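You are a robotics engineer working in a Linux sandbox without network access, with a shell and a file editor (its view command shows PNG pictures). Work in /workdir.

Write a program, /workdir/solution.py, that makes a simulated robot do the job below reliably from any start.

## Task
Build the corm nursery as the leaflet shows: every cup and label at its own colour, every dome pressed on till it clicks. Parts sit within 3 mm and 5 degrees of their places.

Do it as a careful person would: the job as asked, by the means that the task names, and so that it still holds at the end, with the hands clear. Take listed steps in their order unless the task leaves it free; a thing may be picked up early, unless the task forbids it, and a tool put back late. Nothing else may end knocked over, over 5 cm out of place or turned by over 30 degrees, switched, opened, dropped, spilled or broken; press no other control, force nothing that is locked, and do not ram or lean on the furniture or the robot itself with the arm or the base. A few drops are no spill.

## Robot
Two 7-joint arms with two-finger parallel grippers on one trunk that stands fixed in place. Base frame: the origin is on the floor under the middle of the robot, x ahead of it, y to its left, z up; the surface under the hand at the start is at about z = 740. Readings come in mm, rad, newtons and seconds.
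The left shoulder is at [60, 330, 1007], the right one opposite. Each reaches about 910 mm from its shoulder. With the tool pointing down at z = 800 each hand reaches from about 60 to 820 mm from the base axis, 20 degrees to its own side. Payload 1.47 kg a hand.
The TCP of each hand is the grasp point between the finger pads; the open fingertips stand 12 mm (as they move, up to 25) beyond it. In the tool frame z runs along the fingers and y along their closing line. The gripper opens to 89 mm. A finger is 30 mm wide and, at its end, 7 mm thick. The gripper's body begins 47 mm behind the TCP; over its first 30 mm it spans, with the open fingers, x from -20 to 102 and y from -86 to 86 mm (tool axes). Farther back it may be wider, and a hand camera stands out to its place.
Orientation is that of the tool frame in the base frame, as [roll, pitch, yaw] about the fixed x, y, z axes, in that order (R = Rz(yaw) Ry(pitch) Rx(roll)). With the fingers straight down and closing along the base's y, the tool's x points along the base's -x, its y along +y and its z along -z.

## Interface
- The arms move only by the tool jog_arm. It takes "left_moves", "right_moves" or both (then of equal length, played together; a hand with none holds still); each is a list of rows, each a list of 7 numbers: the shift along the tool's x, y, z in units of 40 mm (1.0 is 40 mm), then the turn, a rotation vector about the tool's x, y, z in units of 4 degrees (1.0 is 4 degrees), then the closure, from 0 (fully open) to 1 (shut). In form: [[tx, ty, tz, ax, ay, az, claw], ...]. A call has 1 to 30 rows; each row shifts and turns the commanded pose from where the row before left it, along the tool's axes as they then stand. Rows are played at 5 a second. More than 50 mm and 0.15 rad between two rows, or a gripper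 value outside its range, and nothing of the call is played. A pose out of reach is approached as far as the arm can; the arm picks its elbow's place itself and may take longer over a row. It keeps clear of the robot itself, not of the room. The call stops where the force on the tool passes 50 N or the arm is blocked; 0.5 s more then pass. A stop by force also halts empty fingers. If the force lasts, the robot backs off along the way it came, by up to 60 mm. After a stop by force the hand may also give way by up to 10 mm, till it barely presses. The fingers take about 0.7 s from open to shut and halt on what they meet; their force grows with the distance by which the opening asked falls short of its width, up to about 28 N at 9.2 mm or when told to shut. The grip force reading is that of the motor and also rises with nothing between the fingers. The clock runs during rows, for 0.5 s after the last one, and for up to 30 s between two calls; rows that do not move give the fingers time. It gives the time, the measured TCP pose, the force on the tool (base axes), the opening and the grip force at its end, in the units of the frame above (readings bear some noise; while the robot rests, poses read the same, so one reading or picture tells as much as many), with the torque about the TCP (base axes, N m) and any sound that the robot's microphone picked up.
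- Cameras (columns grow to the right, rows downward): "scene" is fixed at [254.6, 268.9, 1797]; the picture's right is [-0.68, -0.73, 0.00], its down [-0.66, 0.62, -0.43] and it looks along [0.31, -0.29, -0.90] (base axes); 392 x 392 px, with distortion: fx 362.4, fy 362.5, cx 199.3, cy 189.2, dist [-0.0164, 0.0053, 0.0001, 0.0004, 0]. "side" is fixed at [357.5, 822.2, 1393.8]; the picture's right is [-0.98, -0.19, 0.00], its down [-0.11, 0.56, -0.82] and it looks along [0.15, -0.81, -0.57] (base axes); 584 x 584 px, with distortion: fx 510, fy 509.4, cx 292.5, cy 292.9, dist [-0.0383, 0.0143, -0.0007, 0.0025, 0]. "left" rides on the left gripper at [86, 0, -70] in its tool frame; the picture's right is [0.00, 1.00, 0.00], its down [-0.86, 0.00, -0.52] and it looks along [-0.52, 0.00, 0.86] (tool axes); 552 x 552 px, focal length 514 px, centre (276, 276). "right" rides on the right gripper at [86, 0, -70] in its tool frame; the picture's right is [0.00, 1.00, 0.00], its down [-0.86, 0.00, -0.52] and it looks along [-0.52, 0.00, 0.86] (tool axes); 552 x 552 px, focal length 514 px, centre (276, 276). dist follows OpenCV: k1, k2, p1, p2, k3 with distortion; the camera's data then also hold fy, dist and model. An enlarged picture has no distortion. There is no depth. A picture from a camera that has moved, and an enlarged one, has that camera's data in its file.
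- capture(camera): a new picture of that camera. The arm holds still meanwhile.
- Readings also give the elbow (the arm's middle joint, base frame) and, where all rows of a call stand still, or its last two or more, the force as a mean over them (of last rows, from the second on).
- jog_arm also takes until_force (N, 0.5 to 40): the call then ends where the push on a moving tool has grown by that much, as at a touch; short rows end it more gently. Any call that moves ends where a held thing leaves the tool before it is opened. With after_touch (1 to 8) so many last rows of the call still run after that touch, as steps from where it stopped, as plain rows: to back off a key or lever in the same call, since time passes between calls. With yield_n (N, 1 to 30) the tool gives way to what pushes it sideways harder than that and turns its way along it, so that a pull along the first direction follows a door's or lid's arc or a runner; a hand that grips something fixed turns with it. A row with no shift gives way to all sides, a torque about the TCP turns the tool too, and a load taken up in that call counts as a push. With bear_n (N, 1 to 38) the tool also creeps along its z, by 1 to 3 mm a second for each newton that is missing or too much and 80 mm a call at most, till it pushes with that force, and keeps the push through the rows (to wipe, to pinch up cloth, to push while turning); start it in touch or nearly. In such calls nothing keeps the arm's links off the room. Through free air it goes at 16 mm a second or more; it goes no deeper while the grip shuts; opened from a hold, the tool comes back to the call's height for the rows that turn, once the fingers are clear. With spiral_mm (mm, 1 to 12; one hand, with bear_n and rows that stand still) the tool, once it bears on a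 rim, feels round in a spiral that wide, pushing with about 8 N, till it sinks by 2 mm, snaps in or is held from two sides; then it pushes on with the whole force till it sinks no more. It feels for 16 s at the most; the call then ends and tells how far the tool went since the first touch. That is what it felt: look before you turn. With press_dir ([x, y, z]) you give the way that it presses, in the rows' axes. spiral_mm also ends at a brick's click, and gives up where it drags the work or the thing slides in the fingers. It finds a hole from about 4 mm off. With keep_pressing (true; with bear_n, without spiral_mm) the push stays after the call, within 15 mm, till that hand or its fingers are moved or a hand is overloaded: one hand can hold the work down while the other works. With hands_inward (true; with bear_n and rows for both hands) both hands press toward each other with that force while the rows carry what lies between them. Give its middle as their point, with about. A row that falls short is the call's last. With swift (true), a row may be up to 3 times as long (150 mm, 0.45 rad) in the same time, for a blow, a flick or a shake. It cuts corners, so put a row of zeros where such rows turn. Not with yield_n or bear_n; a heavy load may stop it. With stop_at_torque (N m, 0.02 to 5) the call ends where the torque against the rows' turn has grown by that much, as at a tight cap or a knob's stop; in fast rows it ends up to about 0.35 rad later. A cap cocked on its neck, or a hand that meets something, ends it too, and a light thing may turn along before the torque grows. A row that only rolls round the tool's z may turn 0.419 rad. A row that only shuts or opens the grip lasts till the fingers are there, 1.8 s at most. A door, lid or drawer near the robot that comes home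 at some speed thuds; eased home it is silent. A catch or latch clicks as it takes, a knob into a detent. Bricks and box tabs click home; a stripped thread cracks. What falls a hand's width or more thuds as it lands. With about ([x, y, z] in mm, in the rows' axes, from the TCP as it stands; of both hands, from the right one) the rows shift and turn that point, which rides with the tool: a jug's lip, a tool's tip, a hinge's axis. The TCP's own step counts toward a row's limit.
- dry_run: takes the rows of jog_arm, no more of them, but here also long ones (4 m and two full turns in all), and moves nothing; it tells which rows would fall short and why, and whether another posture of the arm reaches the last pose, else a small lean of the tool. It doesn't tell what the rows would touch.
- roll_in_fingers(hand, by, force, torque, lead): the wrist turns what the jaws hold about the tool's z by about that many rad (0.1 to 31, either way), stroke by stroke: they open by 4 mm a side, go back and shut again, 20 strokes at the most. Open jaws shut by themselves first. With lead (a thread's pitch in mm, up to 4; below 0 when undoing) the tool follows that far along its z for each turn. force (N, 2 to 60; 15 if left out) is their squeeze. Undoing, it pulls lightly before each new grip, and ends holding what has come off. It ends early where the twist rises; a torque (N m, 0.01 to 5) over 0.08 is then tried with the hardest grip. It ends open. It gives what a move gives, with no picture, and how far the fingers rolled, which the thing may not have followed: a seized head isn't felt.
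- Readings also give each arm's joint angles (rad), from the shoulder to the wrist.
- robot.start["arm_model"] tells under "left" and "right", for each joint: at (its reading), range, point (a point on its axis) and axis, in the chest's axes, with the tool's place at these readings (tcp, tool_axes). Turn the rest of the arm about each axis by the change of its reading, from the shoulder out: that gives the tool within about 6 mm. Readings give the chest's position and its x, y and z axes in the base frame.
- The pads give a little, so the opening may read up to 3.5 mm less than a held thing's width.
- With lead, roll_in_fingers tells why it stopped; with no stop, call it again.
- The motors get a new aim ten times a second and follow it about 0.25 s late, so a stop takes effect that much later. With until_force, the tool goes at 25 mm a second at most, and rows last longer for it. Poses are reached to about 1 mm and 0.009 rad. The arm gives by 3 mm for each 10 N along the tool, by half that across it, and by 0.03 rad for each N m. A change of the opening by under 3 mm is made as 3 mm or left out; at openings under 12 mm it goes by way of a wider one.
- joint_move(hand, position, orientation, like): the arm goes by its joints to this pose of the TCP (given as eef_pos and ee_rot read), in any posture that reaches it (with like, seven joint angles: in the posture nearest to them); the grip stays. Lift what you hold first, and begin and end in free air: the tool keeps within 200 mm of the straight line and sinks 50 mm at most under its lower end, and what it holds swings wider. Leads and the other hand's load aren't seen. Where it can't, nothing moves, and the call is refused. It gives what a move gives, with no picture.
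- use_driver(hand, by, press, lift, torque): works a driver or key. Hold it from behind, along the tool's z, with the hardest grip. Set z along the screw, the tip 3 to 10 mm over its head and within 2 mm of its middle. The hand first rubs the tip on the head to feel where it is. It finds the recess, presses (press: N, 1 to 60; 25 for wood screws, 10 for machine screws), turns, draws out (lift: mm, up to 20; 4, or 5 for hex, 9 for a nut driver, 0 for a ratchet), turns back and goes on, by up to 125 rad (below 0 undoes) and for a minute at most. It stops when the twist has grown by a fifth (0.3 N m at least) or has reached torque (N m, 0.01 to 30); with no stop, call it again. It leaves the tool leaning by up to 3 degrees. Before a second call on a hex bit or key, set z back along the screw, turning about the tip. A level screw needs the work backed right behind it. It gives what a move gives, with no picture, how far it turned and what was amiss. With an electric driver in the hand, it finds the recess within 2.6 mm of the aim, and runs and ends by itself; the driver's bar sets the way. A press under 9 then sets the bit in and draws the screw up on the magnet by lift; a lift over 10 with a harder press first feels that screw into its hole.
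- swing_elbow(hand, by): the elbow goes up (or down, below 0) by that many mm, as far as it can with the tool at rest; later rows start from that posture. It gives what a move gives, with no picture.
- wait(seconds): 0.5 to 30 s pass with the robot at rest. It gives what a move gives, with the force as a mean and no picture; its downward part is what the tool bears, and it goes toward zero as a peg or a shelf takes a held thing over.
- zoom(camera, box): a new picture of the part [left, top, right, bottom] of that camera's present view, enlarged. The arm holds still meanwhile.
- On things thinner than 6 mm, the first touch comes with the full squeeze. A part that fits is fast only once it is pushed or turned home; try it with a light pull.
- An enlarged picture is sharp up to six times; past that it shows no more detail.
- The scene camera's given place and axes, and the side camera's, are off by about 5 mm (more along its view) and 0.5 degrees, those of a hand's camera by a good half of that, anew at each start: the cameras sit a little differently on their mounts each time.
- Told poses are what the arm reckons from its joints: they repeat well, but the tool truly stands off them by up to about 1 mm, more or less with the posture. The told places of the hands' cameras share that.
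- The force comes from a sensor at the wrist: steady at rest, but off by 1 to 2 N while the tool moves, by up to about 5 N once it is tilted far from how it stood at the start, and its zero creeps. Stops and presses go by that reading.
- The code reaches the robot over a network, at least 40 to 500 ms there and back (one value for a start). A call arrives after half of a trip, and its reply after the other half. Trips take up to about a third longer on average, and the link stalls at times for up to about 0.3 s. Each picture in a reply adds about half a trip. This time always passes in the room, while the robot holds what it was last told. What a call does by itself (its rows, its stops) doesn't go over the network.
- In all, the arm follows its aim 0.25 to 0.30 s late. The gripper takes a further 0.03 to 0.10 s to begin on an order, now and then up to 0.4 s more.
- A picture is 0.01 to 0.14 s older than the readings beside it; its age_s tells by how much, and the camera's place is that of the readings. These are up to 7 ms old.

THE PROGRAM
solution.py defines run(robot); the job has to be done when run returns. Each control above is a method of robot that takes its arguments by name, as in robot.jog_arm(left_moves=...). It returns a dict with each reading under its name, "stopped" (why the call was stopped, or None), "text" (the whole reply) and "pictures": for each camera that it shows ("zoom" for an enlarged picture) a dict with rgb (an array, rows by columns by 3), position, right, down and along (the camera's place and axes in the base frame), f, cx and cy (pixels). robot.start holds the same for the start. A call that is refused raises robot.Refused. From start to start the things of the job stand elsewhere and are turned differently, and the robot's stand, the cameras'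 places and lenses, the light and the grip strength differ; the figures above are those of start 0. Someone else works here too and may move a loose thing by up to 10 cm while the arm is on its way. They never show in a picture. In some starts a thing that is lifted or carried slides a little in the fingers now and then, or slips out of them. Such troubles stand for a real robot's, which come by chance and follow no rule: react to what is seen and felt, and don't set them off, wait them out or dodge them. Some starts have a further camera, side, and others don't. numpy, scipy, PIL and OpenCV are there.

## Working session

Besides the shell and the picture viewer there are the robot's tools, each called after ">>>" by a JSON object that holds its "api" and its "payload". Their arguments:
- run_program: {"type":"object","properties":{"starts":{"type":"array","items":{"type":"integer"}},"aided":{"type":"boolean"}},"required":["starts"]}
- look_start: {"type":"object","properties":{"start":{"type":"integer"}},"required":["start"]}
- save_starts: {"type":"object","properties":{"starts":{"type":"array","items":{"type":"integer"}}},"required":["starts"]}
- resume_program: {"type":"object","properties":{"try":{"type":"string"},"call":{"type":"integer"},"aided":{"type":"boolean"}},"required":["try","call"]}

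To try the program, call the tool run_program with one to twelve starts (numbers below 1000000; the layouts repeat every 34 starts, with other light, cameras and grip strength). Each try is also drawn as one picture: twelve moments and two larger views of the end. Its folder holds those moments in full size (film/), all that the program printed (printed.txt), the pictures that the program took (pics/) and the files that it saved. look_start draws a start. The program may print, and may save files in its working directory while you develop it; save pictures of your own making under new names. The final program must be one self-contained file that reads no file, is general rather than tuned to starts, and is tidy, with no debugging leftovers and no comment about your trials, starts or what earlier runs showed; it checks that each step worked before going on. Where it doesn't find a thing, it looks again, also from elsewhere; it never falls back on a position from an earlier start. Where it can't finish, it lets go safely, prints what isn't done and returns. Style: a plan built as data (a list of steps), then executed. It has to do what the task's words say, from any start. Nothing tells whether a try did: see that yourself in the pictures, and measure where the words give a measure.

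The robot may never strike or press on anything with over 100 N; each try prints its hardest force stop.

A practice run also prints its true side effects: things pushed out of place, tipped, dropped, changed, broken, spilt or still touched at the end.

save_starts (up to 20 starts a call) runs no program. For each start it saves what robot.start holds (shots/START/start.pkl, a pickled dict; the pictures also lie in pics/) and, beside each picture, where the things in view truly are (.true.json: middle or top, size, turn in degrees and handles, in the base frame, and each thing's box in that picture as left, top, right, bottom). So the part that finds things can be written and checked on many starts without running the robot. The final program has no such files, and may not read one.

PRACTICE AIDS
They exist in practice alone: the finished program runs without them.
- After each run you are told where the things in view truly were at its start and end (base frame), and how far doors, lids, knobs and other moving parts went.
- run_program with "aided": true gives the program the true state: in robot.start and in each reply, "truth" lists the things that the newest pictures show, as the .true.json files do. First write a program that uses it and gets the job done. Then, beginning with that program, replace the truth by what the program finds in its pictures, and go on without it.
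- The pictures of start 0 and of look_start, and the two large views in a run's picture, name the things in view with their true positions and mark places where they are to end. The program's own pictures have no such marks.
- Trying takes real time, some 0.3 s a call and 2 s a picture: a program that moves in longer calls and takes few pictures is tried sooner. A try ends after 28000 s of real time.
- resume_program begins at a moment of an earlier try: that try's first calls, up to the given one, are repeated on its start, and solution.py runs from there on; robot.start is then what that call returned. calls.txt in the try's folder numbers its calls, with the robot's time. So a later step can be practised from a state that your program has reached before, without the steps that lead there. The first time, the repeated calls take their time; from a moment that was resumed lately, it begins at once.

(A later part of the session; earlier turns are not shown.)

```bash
def P(p): return f'({p.place[0]:.1f} {p.place[1]:.1f} {p.place[2]:.1f} yaw {p.yaw:.1f} lean {p.lean if isinstance(p,Thing) else 180-p.lean:.1f})'
def Q(arm): return '['+' '.join(f'{q:.1f}' for q in arm.reply[arm.side+'_joint angles'])+']'
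def look(self):
    r = self.robot.capture(camera=self.side); picture = r['pictures'][self.side]
    v = View(picture, Fingers(self.tool.place, self.tool.axes, opening=self.opening), self.mount_error); v.n = len(LOG)
    h = self.held
    LOG.append(dict(side=self.side, picture=picture, tool=(self.tool.place, self.tool.axes), opening=self.opening, err=self.mount_error,
                    truth=r.get('truth'), held=h and (h.place, h.axes, h.kind, h.colour), stage=STAGE[-1]))
    if STAGE[-1] != 'scan' or v.n % 4 == 0 or self.wound_up: dbg(f'  look {v.n} {self.side} {P(self.tool)} q{Q(self)}')
    return v
Arm.look = look
STAGE = ['']
_jog = Arm.jog
def jog(self, poses, **o):
    s = _jog(self, poses, **o); r = self.reply
    extra = [l for l in r['text'].split('\n') if l and not l.startswith(('left_', 'right_', 'chest', 't:', 'left joints allow', 'right joints allow', 'truth'))]
    extra = ['touch' if 'changed by as much' in e else e[:220] for e in extra]
    if o or extra or len(poses) == 3 and poses[0] is poses[2] or np.linalg.norm(self.tool.place-self.aim.place) > 4:
        dbg(f"    t{r['t']:.0f} {len(poses)}r {' '.join(f'{k[:4]}{v}' for k,v in o.items() if k!='press_dir')} {P(self.tool)} off {(self.tool.place-poses[-1].place).round(1)} F {r[self.side+'_force']} op {self.opening} {extra or ''}{Q(self) if extra and extra!=['touch'] else ''}")
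    return s
Arm.jog = jog
_settle = settle
QUIET = [False]
def note(views, thing, f, others, frame=np.eye(3)):
    sw = np.degrees(Rotation.from_matrix(f.axes @ thing.axes.T).as_rotvec()) @ frame
    dbg(f'    fit v{views[0].n}{"+" if len(views)>1 else ""} {thing.kind} {P(f)} d {((f.place-thing.place)@frame).round(1)} r {sw.round(1)} m {f.match:.2f}')
    for view in views: FITS.append((view.n, f.kind, f.place, f.axes, [(o.kind, o.place, o.axes) for o in others], thing.place, thing.axes))
def settle(views, thing, play, others=(), frame=np.eye(3), pivot=None):
    f = _settle(views, thing, play, others, frame, pivot)
    if not QUIET[0]: note(views, thing, f, others, frame)
    return f
_find_pose = find_pose
def find_pose(views, rough, others):
    was = QUIET[0]; QUIET[0] = True; t0 = time.process_time()
    f = _find_pose(views, rough, others); QUIET[0] = was
    dbg(f'   pose from {rough.place.round()} {time.process_time()-t0:.0f}s'); note(views, rough, f, others)
    return f
STATES = []
def _wrap(name, quiet=False, after=None, say=True):
    old = getattr(Builder, name)
    def new(self, *a, **k):
        was = QUIET[0]; QUIET[0] = quiet; STAGE.append(name)
        if say: dbg(f'{name} {[x.name if isinstance(x, Step) else x for x in a if isinstance(x, (Step, str))] or ""}')
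        if name in ('search', 'choose_way'):
            T = lambda t: (t.place, t.axes, t.kind, t.colour)
            STATES.append((name, len(LOG), [x for x in a if not isinstance(x, Step)], [self.plan.index(s) for s in self.done], T(self.base), T(self.stand), [T(t) for t in self.loose], [v.n for v in self.views]))
        try: r = old(self, *a, **k)
        except Trouble as e:
            if not getattr(e, 'told', 0): dbg(f'!! {name}: {e}'); e.told = 1
            raise
        finally: QUIET[0] = was; STAGE.pop()
        if after: after(self, r)
        return r
    setattr(Builder, name, new)
_wrap('scan', True)
_wrap('measure_mounts', True, lambda b, r: dbg([a.mount_error for a in b.arms]))
_wrap('take_stock', True, lambda b, r: dbg('; '.join(f'{t.kind}{(t.colour or "")[:1]} {t.place[0]:.0f},{t.place[1]:.0f} {t.match:.2f}' for t in (b.base, b.stand, *b.loose))))
_wrap('choose_way', False, lambda b, w: dbg(f'  {w.arm.side} cost {w.cost:.1f} {P(w.part)} pick {P(w.part.carry(w.pick))} {"direct" if w.put else "DETOUR"}'))
_wrap('hints', False, lambda b, r: dbg('   hints', [h.place.round().tolist() for h in r[:5]]), False)
_wrap('holds', False, lambda b, r: r or dbg('    DOES NOT HOLD'), False)
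for _n in ('pick', 'put', 'set_down', 'inspect', 'search', 'empty_hands'): _wrap(_n)
_posture = Arm.take_posture
def take_posture(self, pose):
    q = Q(self); _posture(self, pose); dbg(f'posture {self.side} {q} -> {Q(self)}')
Arm.take_posture = take_posture
_run = run
def run(robot):
    try: _run(robot)
    except Exception:
        dbg(traceback.format_exc()); print(traceback.format_exc()[-250:])
    for e in LOG:
        e['picture'] = dict(e['picture']); e['picture']['rgb'] = cv2.imencode('.png', e['picture']['rgb'])[1]
    pickle.dump((LOG, FITS), open('log.pkl', 'wb')); pickle.dump(STATES, open('states.pkl', 'wb'))
EOF
cat > dev/drops.py <<'EOF'


# ---- test harness: lets parts fall part of the way to their seats
DROP_CHANCE = {"leg": 0.3, "deck": 0.4, "cup": 0.25, "dome": 0.25, "label": 0.4}
_put, _dropped = Builder.put, set()
def put(self, arm, pose, measure_seat):
    if not hasattr(self, 'rng'): self.rng = np.random.default_rng(int(abs(self.base.place.sum()) * 1e4))
    key = len(self.done)
    if key not in _dropped and 'set_down' not in STAGE:
        _dropped.add(key)
        if self.rng.random() < DROP_CHANCE[arm.held.kind]:
            share, move = self.rng.uniform(0.0, 1.0), arm.move
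            def cut(*goals):
                poses = [arm.aim]
                for goal in goals:
                    poses += poses[-1:] * 2 + arm.path(poses[-1], goal)
                first = 3 + len(arm.path(arm.aim, goals[0]))
                n = min(int(first - 1 + share * (len(poses) - first + 1)), 29)
                rows = []
                for i, (before, p) in enumerate(zip(poses[:n + 1], poses[1:n + 2])):
                    st = before.relate(p)
                    rows.append([*(st.place / 40.0).tolist(), *(np.degrees(Rotation.from_matrix(st.axes).as_rotvec()) / 4.0).tolist(),
                                 arm.claw if i < n - 1 else float(1 - (arm.hold.width + 14) / 89)])
                arm.read(arm.robot.jog_arm(**{arm.side + "_moves": rows[:30]})); arm.aim = poses[min(len(rows), 30)]
                dbg(f'DROP {arm.held.kind} at {P(arm.load)}')
                arm.set_opening(0); arm.move = move; arm.held = None
                raise Trouble('test drop')
            arm.move = cut
    return _put(self, arm, pose, measure_seat)
Builder.put = put
EOF
dev/build.sh dev/debug.py && echo ok
```

```text
ok
```

>>> {"api": "run_program", "payload": {"starts": [43,44,45]}}

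```text
start 43: the program ran to its end; ended at 876 s after 372 calls; force stops 0; side effects: none; picture: runs/017_start43/film.png
truly, at the start (base frame, mm): nursery base middle [441.0, -21.0, 750.0], turned 162.0 degrees; deck leg middle [436.0, -252.0, 760.0], turned -140.0 degrees; deck leg middle [476.0, -367.0, 760.0], turned -129.0 degrees; deck leg middle [732.0, -286.0, 760.0], turned 167.0 degrees; deck leg middle [543.0, -325.0, 760.0], turned -107.0 degrees; cup deck middle [686.0, -2.0, 754.0], turned -89.0 degrees; white corm cup middle [516.0, 174.0, 776.0], turned 71.0 degrees; white corm cup middle [683.0, 309.0, 776.0], turned 39.0 degrees; white corm cup middle [696.0, 214.0, 776.0], turned -161.0 degrees; white name label middle [405.0, 372.0, 787.0], turned -84.0 degrees; purple corm cup middle [517.0, 287.0, 776.0], turned -52.0 degrees; purple corm cup middle [614.0, 210.0, 776.0], turned -125.0 degrees; purple corm cup middle [778.0, 294.0, 776.0], turned 90.0 degrees; purple name label middle [465.0, 379.0, 787.0], turned -84.0 degrees; clear dome middle [517.0, -214.0, 767.0], turned 171.0 degrees; clear dome middle [604.0, -192.0, 767.0], turned 92.0 degrees
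truly, at the end (base frame, mm): nursery base middle [442.0, -20.0, 750.0], turned 162.0 degrees; deck leg middle [310.0, -34.0, 766.0], turned -129.0 degrees; deck leg middle [574.0, -7.0, 766.0], turned -117.0 degrees; deck leg middle [344.0, 68.0, 766.0], turned 178.0 degrees; deck leg middle [540.0, -109.0, 766.0], turned -93.0 degrees; cup deck middle [443.0, -20.0, 791.0], turned 162.0 degrees; white corm cup middle [369.0, 42.0, 789.0], turned 34.0 degrees; white corm cup middle [503.0, -1.0, 789.0], turned 40.0 degrees; white corm cup middle [436.0, 21.0, 789.0], turned 161.0 degrees; white name label middle [550.0, -26.0, 820.0], turned -18.0 degrees; purple corm cup middle [479.0, -70.0, 789.0], turned -93.0 degrees; purple corm cup middle [414.0, -48.0, 789.0], turned -103.0 degrees; purple corm cup middle [347.0, -26.0, 789.0], turned 112.0 degrees; purple name label middle [533.0, -79.0, 820.0], turned -18.0 degrees; clear dome middle [369.0, 42.0, 822.0], turned -177.0 degrees; clear dome middle [479.0, -70.0, 822.0], turned 101.0 degrees
The nursery is built.

start 44: the program ran to its end; ended at 373 s after 141 calls; force stops 0; side effects: none; picture: runs/017_start44/film.png
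truly, at the start (base frame, mm): nursery base middle [470.0, -42.0, 750.0], turned 180.0 degrees; deck leg middle [428.0, -292.0, 760.0], turned -77.0 degrees; deck leg middle [492.0, -298.0, 760.0], turned -4.0 degrees; deck leg middle [469.0, -351.0, 760.0], turned -25.0 degrees; deck leg middle [458.0, -236.0, 760.0], turned 151.0 degrees; cup deck middle [772.0, -50.0, 754.0], turned -90.0 degrees; white corm cup middle [384.0, 115.0, 776.0], turned -103.0 degrees; white corm cup middle [531.0, 183.0, 776.0], turned 3.0 degrees; white corm cup middle [770.0, 179.0, 776.0], turned 147.0 degrees; white name label middle [627.0, 335.0, 787.0], turned -81.0 degrees; purple corm cup middle [473.0, 316.0, 776.0], turned 133.0 degrees; purple corm cup middle [551.0, 96.0, 776.0], turned 16.0 degrees; purple corm cup middle [693.0, 180.0, 776.0], turned -86.0 degrees; purple name label middle [687.0, 345.0, 787.0], turned -81.0 degrees; clear dome middle [569.0, -235.0, 767.0], turned 90.0 degrees; clear dome middle [662.0, -252.0, 767.0], turned 104.0 degrees
truly, at the end (base frame, mm): nursery base middle [470.0, -42.0, 750.0], turned 180.0 degrees; deck leg middle [591.0, -96.0, 766.0], turned -67.0 degrees; deck leg middle [349.0, 12.0, 766.0], turned 6.0 degrees; deck leg middle [349.0, -96.0, 766.0], turned -28.0 degrees; deck leg middle [519.0, -144.0, 748.0], turned 146.0 degrees; cup deck middle [772.0, -50.0, 754.0], turned -90.0 degrees; white corm cup middle [384.0, 115.0, 776.0], turned -103.0 degrees; white corm cup middle [531.0, 183.0, 776.0], turned 3.0 degrees; white corm cup middle [770.0, 179.0, 776.0], turned 147.0 degrees; white name label middle [627.0, 335.0, 787.0], turned -81.0 degrees; purple corm cup middle [473.0, 316.0, 776.0], turned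 133.0 degrees; purple corm cup middle [551.0, 96.0, 776.0], turned 16.0 degrees; purple corm cup middle [693.0, 180.0, 776.0], turned -86.0 degrees; purple name label middle [687.0, 345.0, 787.0], turned -81.0 degrees; clear dome middle [569.0, -235.0, 767.0], turned 90.0 degrees; clear dome middle [662.0, -252.0, 767.0], turned 104.0 degrees
leg 4 on its peg: the right arm was stopped: stopped in row 11 (right hand): the held thing left the tool; the commanded pose is now the measured one
leg 4 on its peg: the right arm fell short
leg 4 on its peg: the right arm fell short
leg 4 on its peg: the right arm fell short
leg 4 on its peg: the right arm fell short
leg 4 on its peg: the right arm fell short
while clearing the hands: the right arm fell short
Not done: leg 4 on its peg; deck on the legs; white cup 1 in its ring; white cup 2 in its ring; white cup 3 in its ring; purple cup 1 in its ring; purple cup 2 in its ring; purple cup 3 in its ring; dome on white cup 1; dome on white cup 2; dome on white cup 3; dome on purple cup 1; dome on purple cup 2; dome on purple cup 3; white label in its socket; purple label in its socket; look over the finished nursery

start 45: the program ran to its end; ended at 435 s after 164 calls; force stops 0; side effects: none; picture: runs/017_start45/film.png
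truly, at the start (base frame, mm): nursery base middle [433.0, -64.0, 750.0], turned 178.0 degrees; deck leg middle [629.0, -297.0, 760.0], turned 19.0 degrees; deck leg middle [644.0, -212.0, 760.0], turned -102.0 degrees; deck leg middle [401.0, -279.0, 760.0], turned -75.0 degrees; deck leg middle [738.0, -370.0, 760.0], turned -65.0 degrees; cup deck middle [722.0, 0.0, 754.0], turned -90.0 degrees; white corm cup middle [482.0, 158.0, 776.0], turned 4.0 degrees; white corm cup middle [595.0, 343.0, 776.0], turned 173.0 degrees; white corm cup middle [682.0, 250.0, 776.0], turned 109.0 degrees; white name label middle [487.0, 416.0, 787.0], turned -84.0 degrees; purple corm cup middle [387.0, 229.0, 776.0], turned 169.0 degrees; purple corm cup middle [561.0, 205.0, 776.0], turned -60.0 degrees; purple corm cup middle [832.0, 333.0, 776.0], turned 43.0 degrees; purple name label middle [547.0, 423.0, 787.0], turned -84.0 degrees; clear dome middle [472.0, -239.0, 767.0], turned -105.0 degrees; clear dome middle [583.0, -197.0, 767.0], turned 75.0 degrees
truly, at the end (base frame, mm): nursery base middle [433.0, -64.0, 750.0], turned 178.0 degrees; deck leg middle [552.0, -122.0, 766.0], turned 38.0 degrees; deck leg middle [314.0, -6.0, 766.0], turned -84.0 degrees; deck leg middle [311.0, -115.0, 766.0], turned -87.0 degrees; deck leg middle [556.0, -14.0, 766.0], turned -56.0 degrees; cup deck middle [722.0, 0.0, 754.0], turned -90.0 degrees; white corm cup middle [482.0, 158.0, 776.0], turned 4.0 degrees; white corm cup middle [595.0, 343.0, 776.0], turned 173.0 degrees; white corm cup middle [682.0, 250.0, 776.0], turned 109.0 degrees; white name label middle [487.0, 416.0, 787.0], turned -84.0 degrees; purple corm cup middle [387.0, 229.0, 776.0], turned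 169.0 degrees; purple corm cup middle [561.0, 205.0, 776.0], turned -60.0 degrees; purple corm cup middle [832.0, 333.0, 776.0], turned 43.0 degrees; purple name label middle [547.0, 423.0, 787.0], turned -84.0 degrees; clear dome middle [472.0, -239.0, 767.0], turned -105.0 degrees; clear dome middle [583.0, -197.0, 767.0], turned 75.0 degrees
deck on the legs: the left arm fell short
deck on the legs: the left arm fell short
deck on the legs: the left arm fell short
deck on the legs: the left arm fell short
deck on the legs: the left arm fell short
deck on the legs: the left arm fell short
while clearing the hands: the left arm fell short
Not done: deck on the legs; white cup 1 in its ring; white cup 2 in its ring; white cup 3 in its ring; purple cup 1 in its ring; purple cup 2 in its ring; purple cup 3 in its ring; dome on white cup 1; dome on white cup 2; dome on white cup 3; dome on purple cup 1; dome on purple cup 2; dome on purple cup 3; white label in its socket; purple label in its socket; look over the finished nursery
```

```bash
cd /workdir; ls runs | tail -8; wc -l src/*.py dev/*.py; cat src/a_head.py src/b_arm.py
```

```text
016_start44
016_start45
016_start46
016_start47
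016_start48
017_start43
017_start44
017_start45
    78 src/a_head.py
   168 src/b_arm.py
   192 src/c_shapes.py
   181 src/d_vision.py
   310 src/e_find.py
   113 src/f_room.py
   521 src/g_job.py
    82 dev/debug.py
    30 dev/drops.py
    41 dev/edge0.py
    21 dev/grid.py
    52 dev/lib0.py
    25 dev/m1.py
    24 dev/m2.py
    21 dev/offline.py
    23 dev/reach.py
    12 dev/sheet.py
    19 dev/show.py
    11 dev/stats.py
    20 dev/t1.py
    31 dev/t10.py
    20 dev/t11.py
    16 dev/t12.py
     9 dev/t2.py
    13 dev/t3.py
     6 dev/t4.py
    19 dev/t5.py
    29 dev/t6.py
    34 dev/t7.py
    33 dev/t8.py
    15 dev/t9.py
    33 dev/t_survey.py
  2202 total
"""Builds the corm nursery: legs, deck, white cups, purple cups, domes, labels.

Lengths are in mm and angles in degrees. Places are in the robot's base frame.
"""
from collections import Counter
from dataclasses import dataclass, field, replace

import cv2
import numpy as np
from scipy.optimize import least_squares
from scipy.spatial.transform import Rotation

TABLE = 740.0
UP = np.array([0.0, 0.0, 1.0])


class Trouble(Exception):
    """A step didn't work; the text tells why."""


def vec(*values):
    return np.array(values, float)


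def unit(v):
    return v / np.linalg.norm(v, axis=-1, keepdims=True)


def turn(axis, degrees):
    return Rotation.from_rotvec(np.radians(degrees) * np.asarray(axis, float)).as_matrix()


def heading(v):
    return np.degrees(np.arctan2(v[1], v[0]))


def wrap(degrees, period=360.0):
    return (degrees + period / 2) % period - period / 2


def tool_axes(yaw, tilt):
    """Fingers down, the camera toward yaw, the tips swung toward the camera's side by tilt."""
    return turn(UP, yaw) @ turn((0, 1, 0), -tilt) @ np.diag([1.0, -1.0, -1.0])



@dataclass(eq=False)
class Pose:
    place: np.ndarray
    axes: np.ndarray = field(default_factory=lambda: np.eye(3))

    @property
    def yaw(self):
        return heading(self.axes[:, 0])

    @property
    def lean(self):
        return np.degrees(np.arccos(np.clip(self.axes[2, 2], -1, 1)))

    def point(self, local):
        return self.place + np.asarray(local, float) @ self.axes.T

    def local(self, points):
        return (points - self.place) @ self.axes

    def moved(self, shift):
        return replace(self, place=self.place + shift)

    def carry(self, other):
        """Other, given in this pose's frame, in the outer frame."""
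        return replace(other, place=self.point(other.place), axes=self.axes @ other.axes)

    def relate(self, other):
        """Other, given in the outer frame, in this pose's frame."""
        return replace(other, place=self.local(other.place), axes=self.axes.T @ other.axes)

    def inverse(self):
        return Pose(-self.place @ self.axes, self.axes.T)


# ---------------------------------------------------------------- the arms

FULL_OPENING = 89.0
CAMERA = Pose(vec(86, 0, -70), unit(np.array([[0, 1, 0], [-0.86, 0, -0.52], [-0.52, 0, 0.86]])).T)
ROW_SHIFT, ROW_TURN, MAX_ROWS, REST_ROWS = 32.0, 7.5, 28, 2
GIVE = 0.62  # mm that the aim runs ahead of the tool for each newton of push
WRIST_TWIST = 150.0


def tip_depth(opening):
    """How far the fingertips stand beyond the TCP."""
    swing = 35.5 - (FULL_OPENING - opening) / 2
    return np.sqrt(55.0 ** 2 - swing ** 2) - 30.0


def aimed_at(point, distance, yaw, tilt):
    """The tool's pose from which its camera has the point in the middle of the picture."""
    axes = tool_axes(yaw, tilt)
    return Pose(point - axes @ CAMERA.point((0, 0, distance)), axes)


class Arm:
    """One arm: aim is its commanded pose, tool the measured one, held its load in the tool's frame."""

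    def __init__(self, robot, side):
        self.robot, self.side, self.sign = robot, side, 1 if side == "left" else -1
        model = robot.start["arm_model"][side]
        joints = np.array(model["point"], float)
        hand = np.array(model["tcp"], float) - joints[5]
        along = np.array(model["tool_axes"][2], float)
        self.shoulder = joints[0] + np.array(robot.start["chest position"], float)
        self.stretch = np.linalg.norm(joints[3] - joints[1]) + np.linalg.norm(joints[5] - joints[3])
        self.wrist_back = abs(hand @ along)
        self.wrist_aside = np.linalg.norm(hand - (hand @ along) * along)
        self.rest = Pose(vec(480, self.sign * 600, 1150), tool_axes(self.sign * 20, 0))
        self.sounds = ""
        self.read(robot.start)
        self.aim, self.claw, self.mount_error, self.mishaps = self.tool, 0.0, np.zeros(6), 0
        self.held, self.hold, self.origin = None, None, None

    def read(self, reply):
        self.reply = reply
        self.tool = Pose(np.array(reply[self.side + "_eef_pos"], float),
                         Rotation.from_euler("xyz", reply[self.side + "_ee_rot"]).as_matrix())
        self.opening, self.force = reply[self.side + "_opening"], reply[self.side + "_force"]
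        self.sounds += "".join(row for row in reply.get("text", "").splitlines() if row.startswith("heard"))

    @property
    def load(self):
        """The held thing, where it is now."""
        return self.tool.carry(self.held)

    @property
    def heard_snap(self):
        return "snap" in self.sounds or "click" in self.sounds

    @property
    def wound_up(self):
        """Whether the shoulder's or the wrist's joints have turned against each other."""
        joints = np.abs(self.reply[self.side + "_joint angles"])
        return max(joints[0], joints[2], joints[4]) > 1.9

    def grips(self, width):
        return abs(self.opening - width) < min(3.5, width / 2)

    def bearing(self, place):
        return heading(place - self.shoulder)

    def twist(self, pose):
        """The camera's side, counted from the way the arm points; the wrist can't pass 180."""
        return wrap(pose.yaw - self.bearing(pose.place))

    def spare_reach(self, pose):
        along = pose.axes[:, 2]
        flange = pose.place - self.wrist_back * along - self.shoulder
        outward = unit(flange * (1, 1, 0))
        wrist = flange - self.wrist_aside * unit(outward - (outward @ along) * along)
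        span = np.linalg.norm(wrist)
        return min(self.stretch - span, span - 190.0, np.linalg.norm(wrist[:2]) - 90.0)

    def reaches(self, pose, spare=12.0):
        return abs(self.twist(pose)) <= WRIST_TWIST and self.spare_reach(pose) >= spare

    def within_reach(self, pose):
        """The pose, drawn toward the shoulder as far as need be."""
        outward = (pose.place - self.shoulder) * (1, 1, 0)
        for _ in range(60):
            if self.spare_reach(pose) >= 8.0 or np.linalg.norm(outward) < 450:
                break
            pose = pose.moved(-4.0 * unit(outward))
        return pose

    def path(self, start, goal, step=ROW_SHIFT):
        """Poses a row apart up to goal; the wrist turns the way in which it is free."""
        spin = self.twist(goal) - self.twist(start) + wrap(self.bearing(goal.place) - self.bearing(start.place))
        swing = Rotation.from_matrix(start.axes.T @ turn(UP, -spin) @ goal.axes).as_rotvec()
        angle = abs(spin) + np.degrees(np.linalg.norm(swing))
        count = int(np.ceil(max(np.linalg.norm(goal.place - start.place) / step, angle / ROW_TURN, 1)))
        poses = [Pose(start.place + share * (goal.place - start.place),
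                      turn(UP, share * spin) @ start.axes @ Rotation.from_rotvec(share * swing).as_matrix())
                 for share in np.arange(1, count + 1) / count]
        return [self.within_reach(pose) for pose in poses]

    def jog(self, poses, **options):
        """Plays the poses as rows of one call; tells whether the call was stopped."""
        rows = []
        for before, pose in zip([self.aim, *poses], poses):
            step = before.relate(pose)
            swing = np.degrees(Rotation.from_matrix(step.axes).as_rotvec())
            rows.append([*(step.place / 40.0).tolist(), *(swing / 4.0).tolist(), self.claw])
        self.read(self.robot.jog_arm(**{self.side + "_moves": rows}, **options))
        stopped = bool(self.reply["stopped"])
        self.aim = replace(poses[-1], place=self.tool.place) if stopped else poses[-1]
        return stopped

    def play(self, poses):
        """Plays the poses, in as many calls as it takes, and comes to rest at the last."""
        poses = poses + poses[-1:] * REST_ROWS
        for part in np.array_split(np.arange(len(poses)), np.ceil(len(poses) / MAX_ROWS)):
            if self.jog([poses[i] for i in part]):
                self.aim = self.tool
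                raise Trouble(f"the {self.side} arm was stopped: {self.reply['stopped']}")

    def move(self, *goals):
        """Goes through free air by way of the goals, with a halt at each so that no corner is cut."""
        poses = [self.aim]
        for goal in goals:
            if np.linalg.norm(goal.place - poses[-1].place) > 0.01 or goal is goals[-1]:
                poses += poses[-1:] * REST_ROWS * (len(poses) > 1) + self.path(poses[-1], goal)
        self.play(poses[1:])
        if np.linalg.norm(self.tool.place - self.aim.place) > 2.0:
            self.aim = replace(self.aim, place=self.tool.place)
            self.play(self.path(self.aim, poses[-1]))
        shift = self.tool.place - self.aim.place
        swing = Rotation.from_matrix(self.aim.axes.T @ self.tool.axes).as_rotvec()
        if np.linalg.norm(shift) > 6.0 or np.degrees(np.linalg.norm(swing)) > 3.0:
            self.aim = self.tool
            raise Trouble(f"the {self.side} arm fell short")
        self.aim = Pose(self.aim.place + 0.4 * shift, self.aim.axes @ Rotation.from_rotvec(0.4 * swing).as_matrix())

    def take_posture(self, pose):
        """Goes by the joints to a pose in free air, with the elbow up."""
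        bearing, twist = -self.sign * np.radians([self.bearing(pose.place), self.twist(pose)])
        like = [bearing, 0.3, 0, 1.5, 0, 1.2, twist]
        self.read(self.robot.joint_move(
            hand=self.side, position=pose.place.tolist(), like=[float(v) for v in like],
            orientation=Rotation.from_matrix(pose.axes).as_euler("xyz").tolist()))
        self.aim = self.tool

    def lower(self, distance, step, force):
        """Goes straight down, step by step; tells whether it met something on the way."""
        poses = self.path(self.aim, self.aim.moved(-UP * distance), step)
        return any(self.jog(poses[i:i + MAX_ROWS], until_force=force) for i in range(0, len(poses), MAX_ROWS))

    def press(self, force, rows, **options):
        if not self.jog([self.aim] * rows, bear_n=force, press_dir=(-UP @ self.aim.axes).tolist(), **options):
            place = self.tool.place if options else self.aim.place
            self.aim = replace(self.aim, place=vec(*place[:2], self.tool.place[2] - GIVE * max(self.force[2], 0)))

    def set_opening(self, opening):
        self.claw = float(np.clip(1 - opening / FULL_OPENING, 0, 1))
        self.jog([self.aim] * 3)

    def look(self):
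        picture = self.robot.capture(camera=self.side)["pictures"][self.side]
        return View(picture, Fingers(self.tool.place, self.tool.axes, opening=self.opening), self.mount_error)
```

```bash
cd /workdir; cat src/f_room.py; cat dev/debug.py dev/drops.py dev/build.sh
```

```text
# ---------------------------------------------------------------- room for the hand


@dataclass(frozen=True)
class Hold:
    """How a part is held."""
    width: float         # between the pads
    low: float           # of the fingertips' lowest corner, over the part's foot
    sides: tuple         # of the part on which the camera may be
    release: float       # by which the fingers open to let it go
    centre: float = 0.0  # of the grip, along the part's x

    def pose(self, side, tilt):
        """The tool's pose in the part's frame."""
        axes, slant = tool_axes(side, tilt), np.sin(np.radians(tilt))
        tips = vec(self.centre, 0, self.low) + turn(UP, side) @ vec(9 * slant, 0, 15 * abs(slant))
        return Pose(tips - tip_depth(self.width) * axes[:, 2], axes)


ALL_ROUND = tuple(range(0, 360, 10))
FITTING_HOLDS = {
    "leg": Hold(16, 13, ALL_ROUND, 14),
    "deck": Hold(20, 8, (90, 270), 16, HANDLE),
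    "cup": Hold(50, 29.5, ALL_ROUND, 8),
    "dome": Hold(16, 44, ALL_ROUND, 18),
    "label": Hold(3, 58, (0, 180), 14),
}
RIGHTING_HOLDS = {
    "leg": Hold(16, 3, ALL_ROUND, 14),
    "cup": Hold(50, 22, ALL_ROUND, 14),
    "dome": Hold(50, 3, ALL_ROUND, 14),
    "label": Hold(44, 38, (90, 270), 10),
}
FITTING_TILTS, RIGHTING_TILTS, TILT_RANGE = (0, 8, 14, 20, 26, 32, 40), tuple(range(-30, 151, 10)), (-30, 70)
APPROACH_GAP = 18.0


def hand_points(*openings):
    """Points on the hand's skin in the tool's frame, with the fingers at each of the openings."""
    boxes = [((-25, -50, -60), (25, 50, -47), 17), ((-40, -50, -150), (40, 50, -75), 25),
             ((75, -15, -98), (108, 15, -65), 15), ((-57, -20, -118), (-40, 20, -80), 20),
             ((-55, -55, -260), (55, 55, -150), 37)]
    for opening in openings:
        y, tip = opening / 2, tip_depth(opening)
        finger = [((-15, y, tip - 40), (15, y + 7, tip), 8), ((-10, y + 7, tip - 38), (10, y + 14, tip - 9), 10),
                  ((-10, y + 7, tip - 52), (10, y + 19, tip - 38), 14), ((-8, y + 19, tip - 66), (8, y + 30, tip - 53), 16),
                  ((-8, y + 30, tip - 85), (8, y + 42, tip - 66), 19)]
        boxes += finger + [((a[0], -b[1], a[2]), (b[0], -a[1], b[2]), gap) for a, b, gap in finger]
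    return np.vstack([box_points(*box) for box in boxes])


class Relief:
    """A map of heights, to tell how far points lie under them."""

    def __init__(self, heights):
        self.maps = {0: heights.astype(np.float32)}

    @classmethod
    def of_things(cls, things):
        heights = np.full(MAP_SHAPE, TABLE)
        for thing in things:
            for cloud in corners(thing):
                cells = np.round(16 * (cloud[:, 1::-1] - MAP_CORNER[::-1]) / MAP_CELL).astype(np.int32)
                inside = cv2.fillConvexPoly(np.zeros(MAP_SHAPE, np.uint8), cv2.convexHull(cells), 1, shift=4) > 0
                heights[inside] = np.maximum(heights[inside], cloud[:, 2].max())
        return cls(heights)

    @classmethod
    def of_clutter(cls, cells):
        """Unknown things are taken to be the taller the wider they are."""
        inward = MAP_CELL * cv2.distanceTransform(cells, cv2.DIST_L2, 3)
        return cls(TABLE + np.minimum(np.minimum(8 * inward, 60 + 2 * inward), 260))

    def widened(self, margin):
        if margin not in self.maps:
            self.maps[margin] = cv2.dilate(self.maps[0], (np.hypot(*stencil(margin)) <= margin + 0.5).astype(np.uint8))
        return self.maps[margin]

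    def overlap(self, points, margin):
        """How far the points must rise to clear all that lies within the margin of them."""
        cells = np.clip(np.round((points[:, :2] - MAP_CORNER) / MAP_CELL).astype(int), 0, np.array(MAP_SHAPE) - 1)
        return float((self.widened(margin)[cells[:, 0], cells[:, 1]] - points[:, 2]).max())


def pose_cost(arm, pose, points, relief, clutter):
    """How awkward it is to bring the hand straight down to this pose; infinite where it can't be done."""
    if pose.lean < 100 or not (arm.reaches(pose) and arm.reaches(pose.moved(UP * 90), 6.0)):
        return np.inf
    points = pose.point(points)
    if relief.overlap(points, 0) > -1.0:
        return np.inf
    tight = sum(cost * (relief.overlap(points, margin) > -1.0) for margin, cost in ((2, 20), (4, 6), (8, 2), (14, 0.7)))
    crowded = sum(cost * np.clip(clutter.overlap(points, margin) / 20, 0, 3) for margin, cost in ((0, 10), (12, 3), (26, 1)))
    return tight + crowded + (arm.twist(pose) / 110) ** 4 + (wrap(pose.yaw) / 120) ** 2


def best_grip(arm, thing, hold, tilt, gap, relief, clutter):
    """The cost and the tool's pose, in the thing's frame, of the best way to have the hand on it at this tilt."""
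    points, best = hand_points(hold.width, hold.width + gap), (np.inf, None)
    for side in hold.sides:
        pose, lift = thing.carry(hold.pose(side, tilt)), 0.0
        if thing.lean > 45:
            lift = max(relief.overlap(pose.point(points), 0) + 1.2, 0.0)
            bite = thing.point(UP * (hold.low + 20))[2] - pose.point(points)[:, 2].min() - lift
            if bite < (-0.5 if thing.kind == "label" else 4.0):
                continue
        pose = pose.moved(UP * lift)
        cost = pose_cost(arm, pose, points, relief, clutter) + lift / 10 + 10 * abs(pose.axes[2, 1])
        if cost < best[0]:
            best = cost, thing.relate(pose)
    return best


# ================================================================ development aids
import pickle, time, traceback
np.set_printoptions(precision=2, suppress=True, linewidth=200)
LOG, FITS = [], []
_file = open('dbg.txt', 'w')
def dbg(*a):
    print(*a, file=_file, flush=True)
def P(p): return f'({p.place[0]:.1f} {p.place[1]:.1f} {p.place[2]:.1f} yaw {p.yaw:.1f} lean {p.lean if isinstance(p,Thing) else 180-p.lean:.1f})'
def Q(arm): return '['+' '.join(f'{q:.1f}' for q in arm.reply[arm.side+'_joint angles'])+']'
def look(self):
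    r = self.robot.capture(camera=self.side); picture = r['pictures'][self.side]
    v = View(picture, Fingers(self.tool.place, self.tool.axes, opening=self.opening), self.mount_error); v.n = len(LOG)
    h = self.held
    LOG.append(dict(side=self.side, picture=picture, tool=(self.tool.place, self.tool.axes), opening=self.opening, err=self.mount_error,
                    truth=r.get('truth'), held=h and (h.place, h.axes, h.kind, h.colour), stage=STAGE[-1]))
    if STAGE[-1] != 'scan' or v.n % 4 == 0 or self.wound_up: dbg(f'  look {v.n} {self.side} {P(self.tool)} q{Q(self)}')
    return v
Arm.look = look
STAGE = ['']
_jog = Arm.jog
def jog(self, poses, **o):
    s = _jog(self, poses, **o); r = self.reply
    extra = [l for l in r['text'].split('\n') if l and not l.startswith(('left_', 'right_', 'chest', 't:', 'left joints allow', 'right joints allow', 'truth'))]
    extra = ['touch' if 'changed by as much' in e else e[:220] for e in extra]
    if o or extra or len(poses) == 3 and poses[0] is poses[2] or np.linalg.norm(self.tool.place-self.aim.place) > 4:
        dbg(f"    t{r['t']:.0f} {len(poses)}r {' '.join(f'{k[:4]}{v}' for k,v in o.items() if k!='press_dir')} {P(self.tool)} off {(self.tool.place-poses[-1].place).round(1)} F {r[self.side+'_force']} op {self.opening} {extra or ''}{Q(self) if extra and extra!=['touch'] else ''}")
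    return s
Arm.jog = jog
_settle = settle
QUIET = [False]
def note(views, thing, f, others, frame=np.eye(3)):
    sw = np.degrees(Rotation.from_matrix(f.axes @ thing.axes.T).as_rotvec()) @ frame
    dbg(f'    fit v{views[0].n}{"+" if len(views)>1 else ""} {thing.kind} {P(f)} d {((f.place-thing.place)@frame).round(1)} r {sw.round(1)} m {f.match:.2f}')
    for view in views: FITS.append((view.n, f.kind, f.place, f.axes, [(o.kind, o.place, o.axes) for o in others], thing.place, thing.axes))
def settle(views, thing, play, others=(), frame=np.eye(3), pivot=None):
    f = _settle(views, thing, play, others, frame, pivot)
    if not QUIET[0]: note(views, thing, f, others, frame)
    return f
_find_pose = find_pose
def find_pose(views, rough, others):
    was = QUIET[0]; QUIET[0] = True; t0 = time.process_time()
    f = _find_pose(views, rough, others); QUIET[0] = was
    dbg(f'   pose from {rough.place.round()} {time.process_time()-t0:.0f}s'); note(views, rough, f, others)
    return f
STATES = []
def _wrap(name, quiet=False, after=None, say=True):
    old = getattr(Builder, name)
    def new(self, *a, **k):
        was = QUIET[0]; QUIET[0] = quiet; STAGE.append(name)
        if say: dbg(f'{name} {[x.name if isinstance(x, Step) else x for x in a if isinstance(x, (Step, str))] or ""}')
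        if name in ('search', 'choose_way'):
            T = lambda t: (t.place, t.axes, t.kind, t.colour)
            STATES.append((name, len(LOG), [x for x in a if not isinstance(x, Step)], [self.plan.index(s) for s in self.done], T(self.base), T(self.stand), [T(t) for t in self.loose], [v.n for v in self.views]))
        try: r = old(self, *a, **k)
        except Trouble as e:
            if not getattr(e, 'told', 0): dbg(f'!! {name}: {e}'); e.told = 1
            raise
        finally: QUIET[0] = was; STAGE.pop()
        if after: after(self, r)
        return r
    setattr(Builder, name, new)
_wrap('scan', True)
_wrap('measure_mounts', True, lambda b, r: dbg([a.mount_error for a in b.arms]))
_wrap('take_stock', True, lambda b, r: dbg('; '.join(f'{t.kind}{(t.colour or "")[:1]} {t.place[0]:.0f},{t.place[1]:.0f} {t.match:.2f}' for t in (b.base, b.stand, *b.loose))))
_wrap('choose_way', False, lambda b, w: dbg(f'  {w.arm.side} cost {w.cost:.1f} {P(w.part)} pick {P(w.part.carry(w.pick))} {"direct" if w.put else "DETOUR"}'))
_wrap('hints', False, lambda b, r: dbg('   hints', [h.place.round().tolist() for h in r[:5]]), False)
_wrap('holds', False, lambda b, r: r or dbg('    DOES NOT HOLD'), False)
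for _n in ('pick', 'put', 'set_down', 'inspect', 'search', 'empty_hands'): _wrap(_n)
_posture = Arm.take_posture
def take_posture(self, pose):
    q = Q(self); _posture(self, pose); dbg(f'posture {self.side} {q} -> {Q(self)}')
Arm.take_posture = take_posture
_run = run
def run(robot):
    try: _run(robot)
    except Exception:
        dbg(traceback.format_exc()); print(traceback.format_exc()[-250:])
    for e in LOG:
        e['picture'] = dict(e['picture']); e['picture']['rgb'] = cv2.imencode('.png', e['picture']['rgb'])[1]
    pickle.dump((LOG, FITS), open('log.pkl', 'wb')); pickle.dump(STATES, open('states.pkl', 'wb'))


# ---- test harness: lets parts fall part of the way to their seats
DROP_CHANCE = {"leg": 0.3, "deck": 0.4, "cup": 0.25, "dome": 0.25, "label": 0.4}
_put, _dropped = Builder.put, set()
def put(self, arm, pose, measure_seat):
    if not hasattr(self, 'rng'): self.rng = np.random.default_rng(int(abs(self.base.place.sum()) * 1e4))
    key = len(self.done)
    if key not in _dropped and 'set_down' not in STAGE:
        _dropped.add(key)
        if self.rng.random() < DROP_CHANCE[arm.held.kind]:
            share, move = self.rng.uniform(0.0, 1.0), arm.move
            def cut(*goals):
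                poses = [arm.aim]
                for goal in goals:
                    poses += poses[-1:] * 2 + arm.path(poses[-1], goal)
                first = 3 + len(arm.path(arm.aim, goals[0]))
                n = min(int(first - 1 + share * (len(poses) - first + 1)), 29)
                rows = []
                for i, (before, p) in enumerate(zip(poses[:n + 1], poses[1:n + 2])):
                    st = before.relate(p)
                    rows.append([*(st.place / 40.0).tolist(), *(np.degrees(Rotation.from_matrix(st.axes).as_rotvec()) / 4.0).tolist(),
                                 arm.claw if i < n - 1 else float(1 - (arm.hold.width + 14) / 89)])
                arm.read(arm.robot.jog_arm(**{arm.side + "_moves": rows[:30]})); arm.aim = poses[min(len(rows), 30)]
                dbg(f'DROP {arm.held.kind} at {P(arm.load)}')
                arm.set_opening(0); arm.move = move; arm.held = None
                raise Trouble('test drop')
            arm.move = cut
    return _put(self, arm, pose, measure_seat)
Builder.put = put
#!/bin/sh
cd /workdir; cat src/[a-z]_*.py "$@" > solution.py; python3 -c "import ast;ast.parse(open('solution.py').read())"
```

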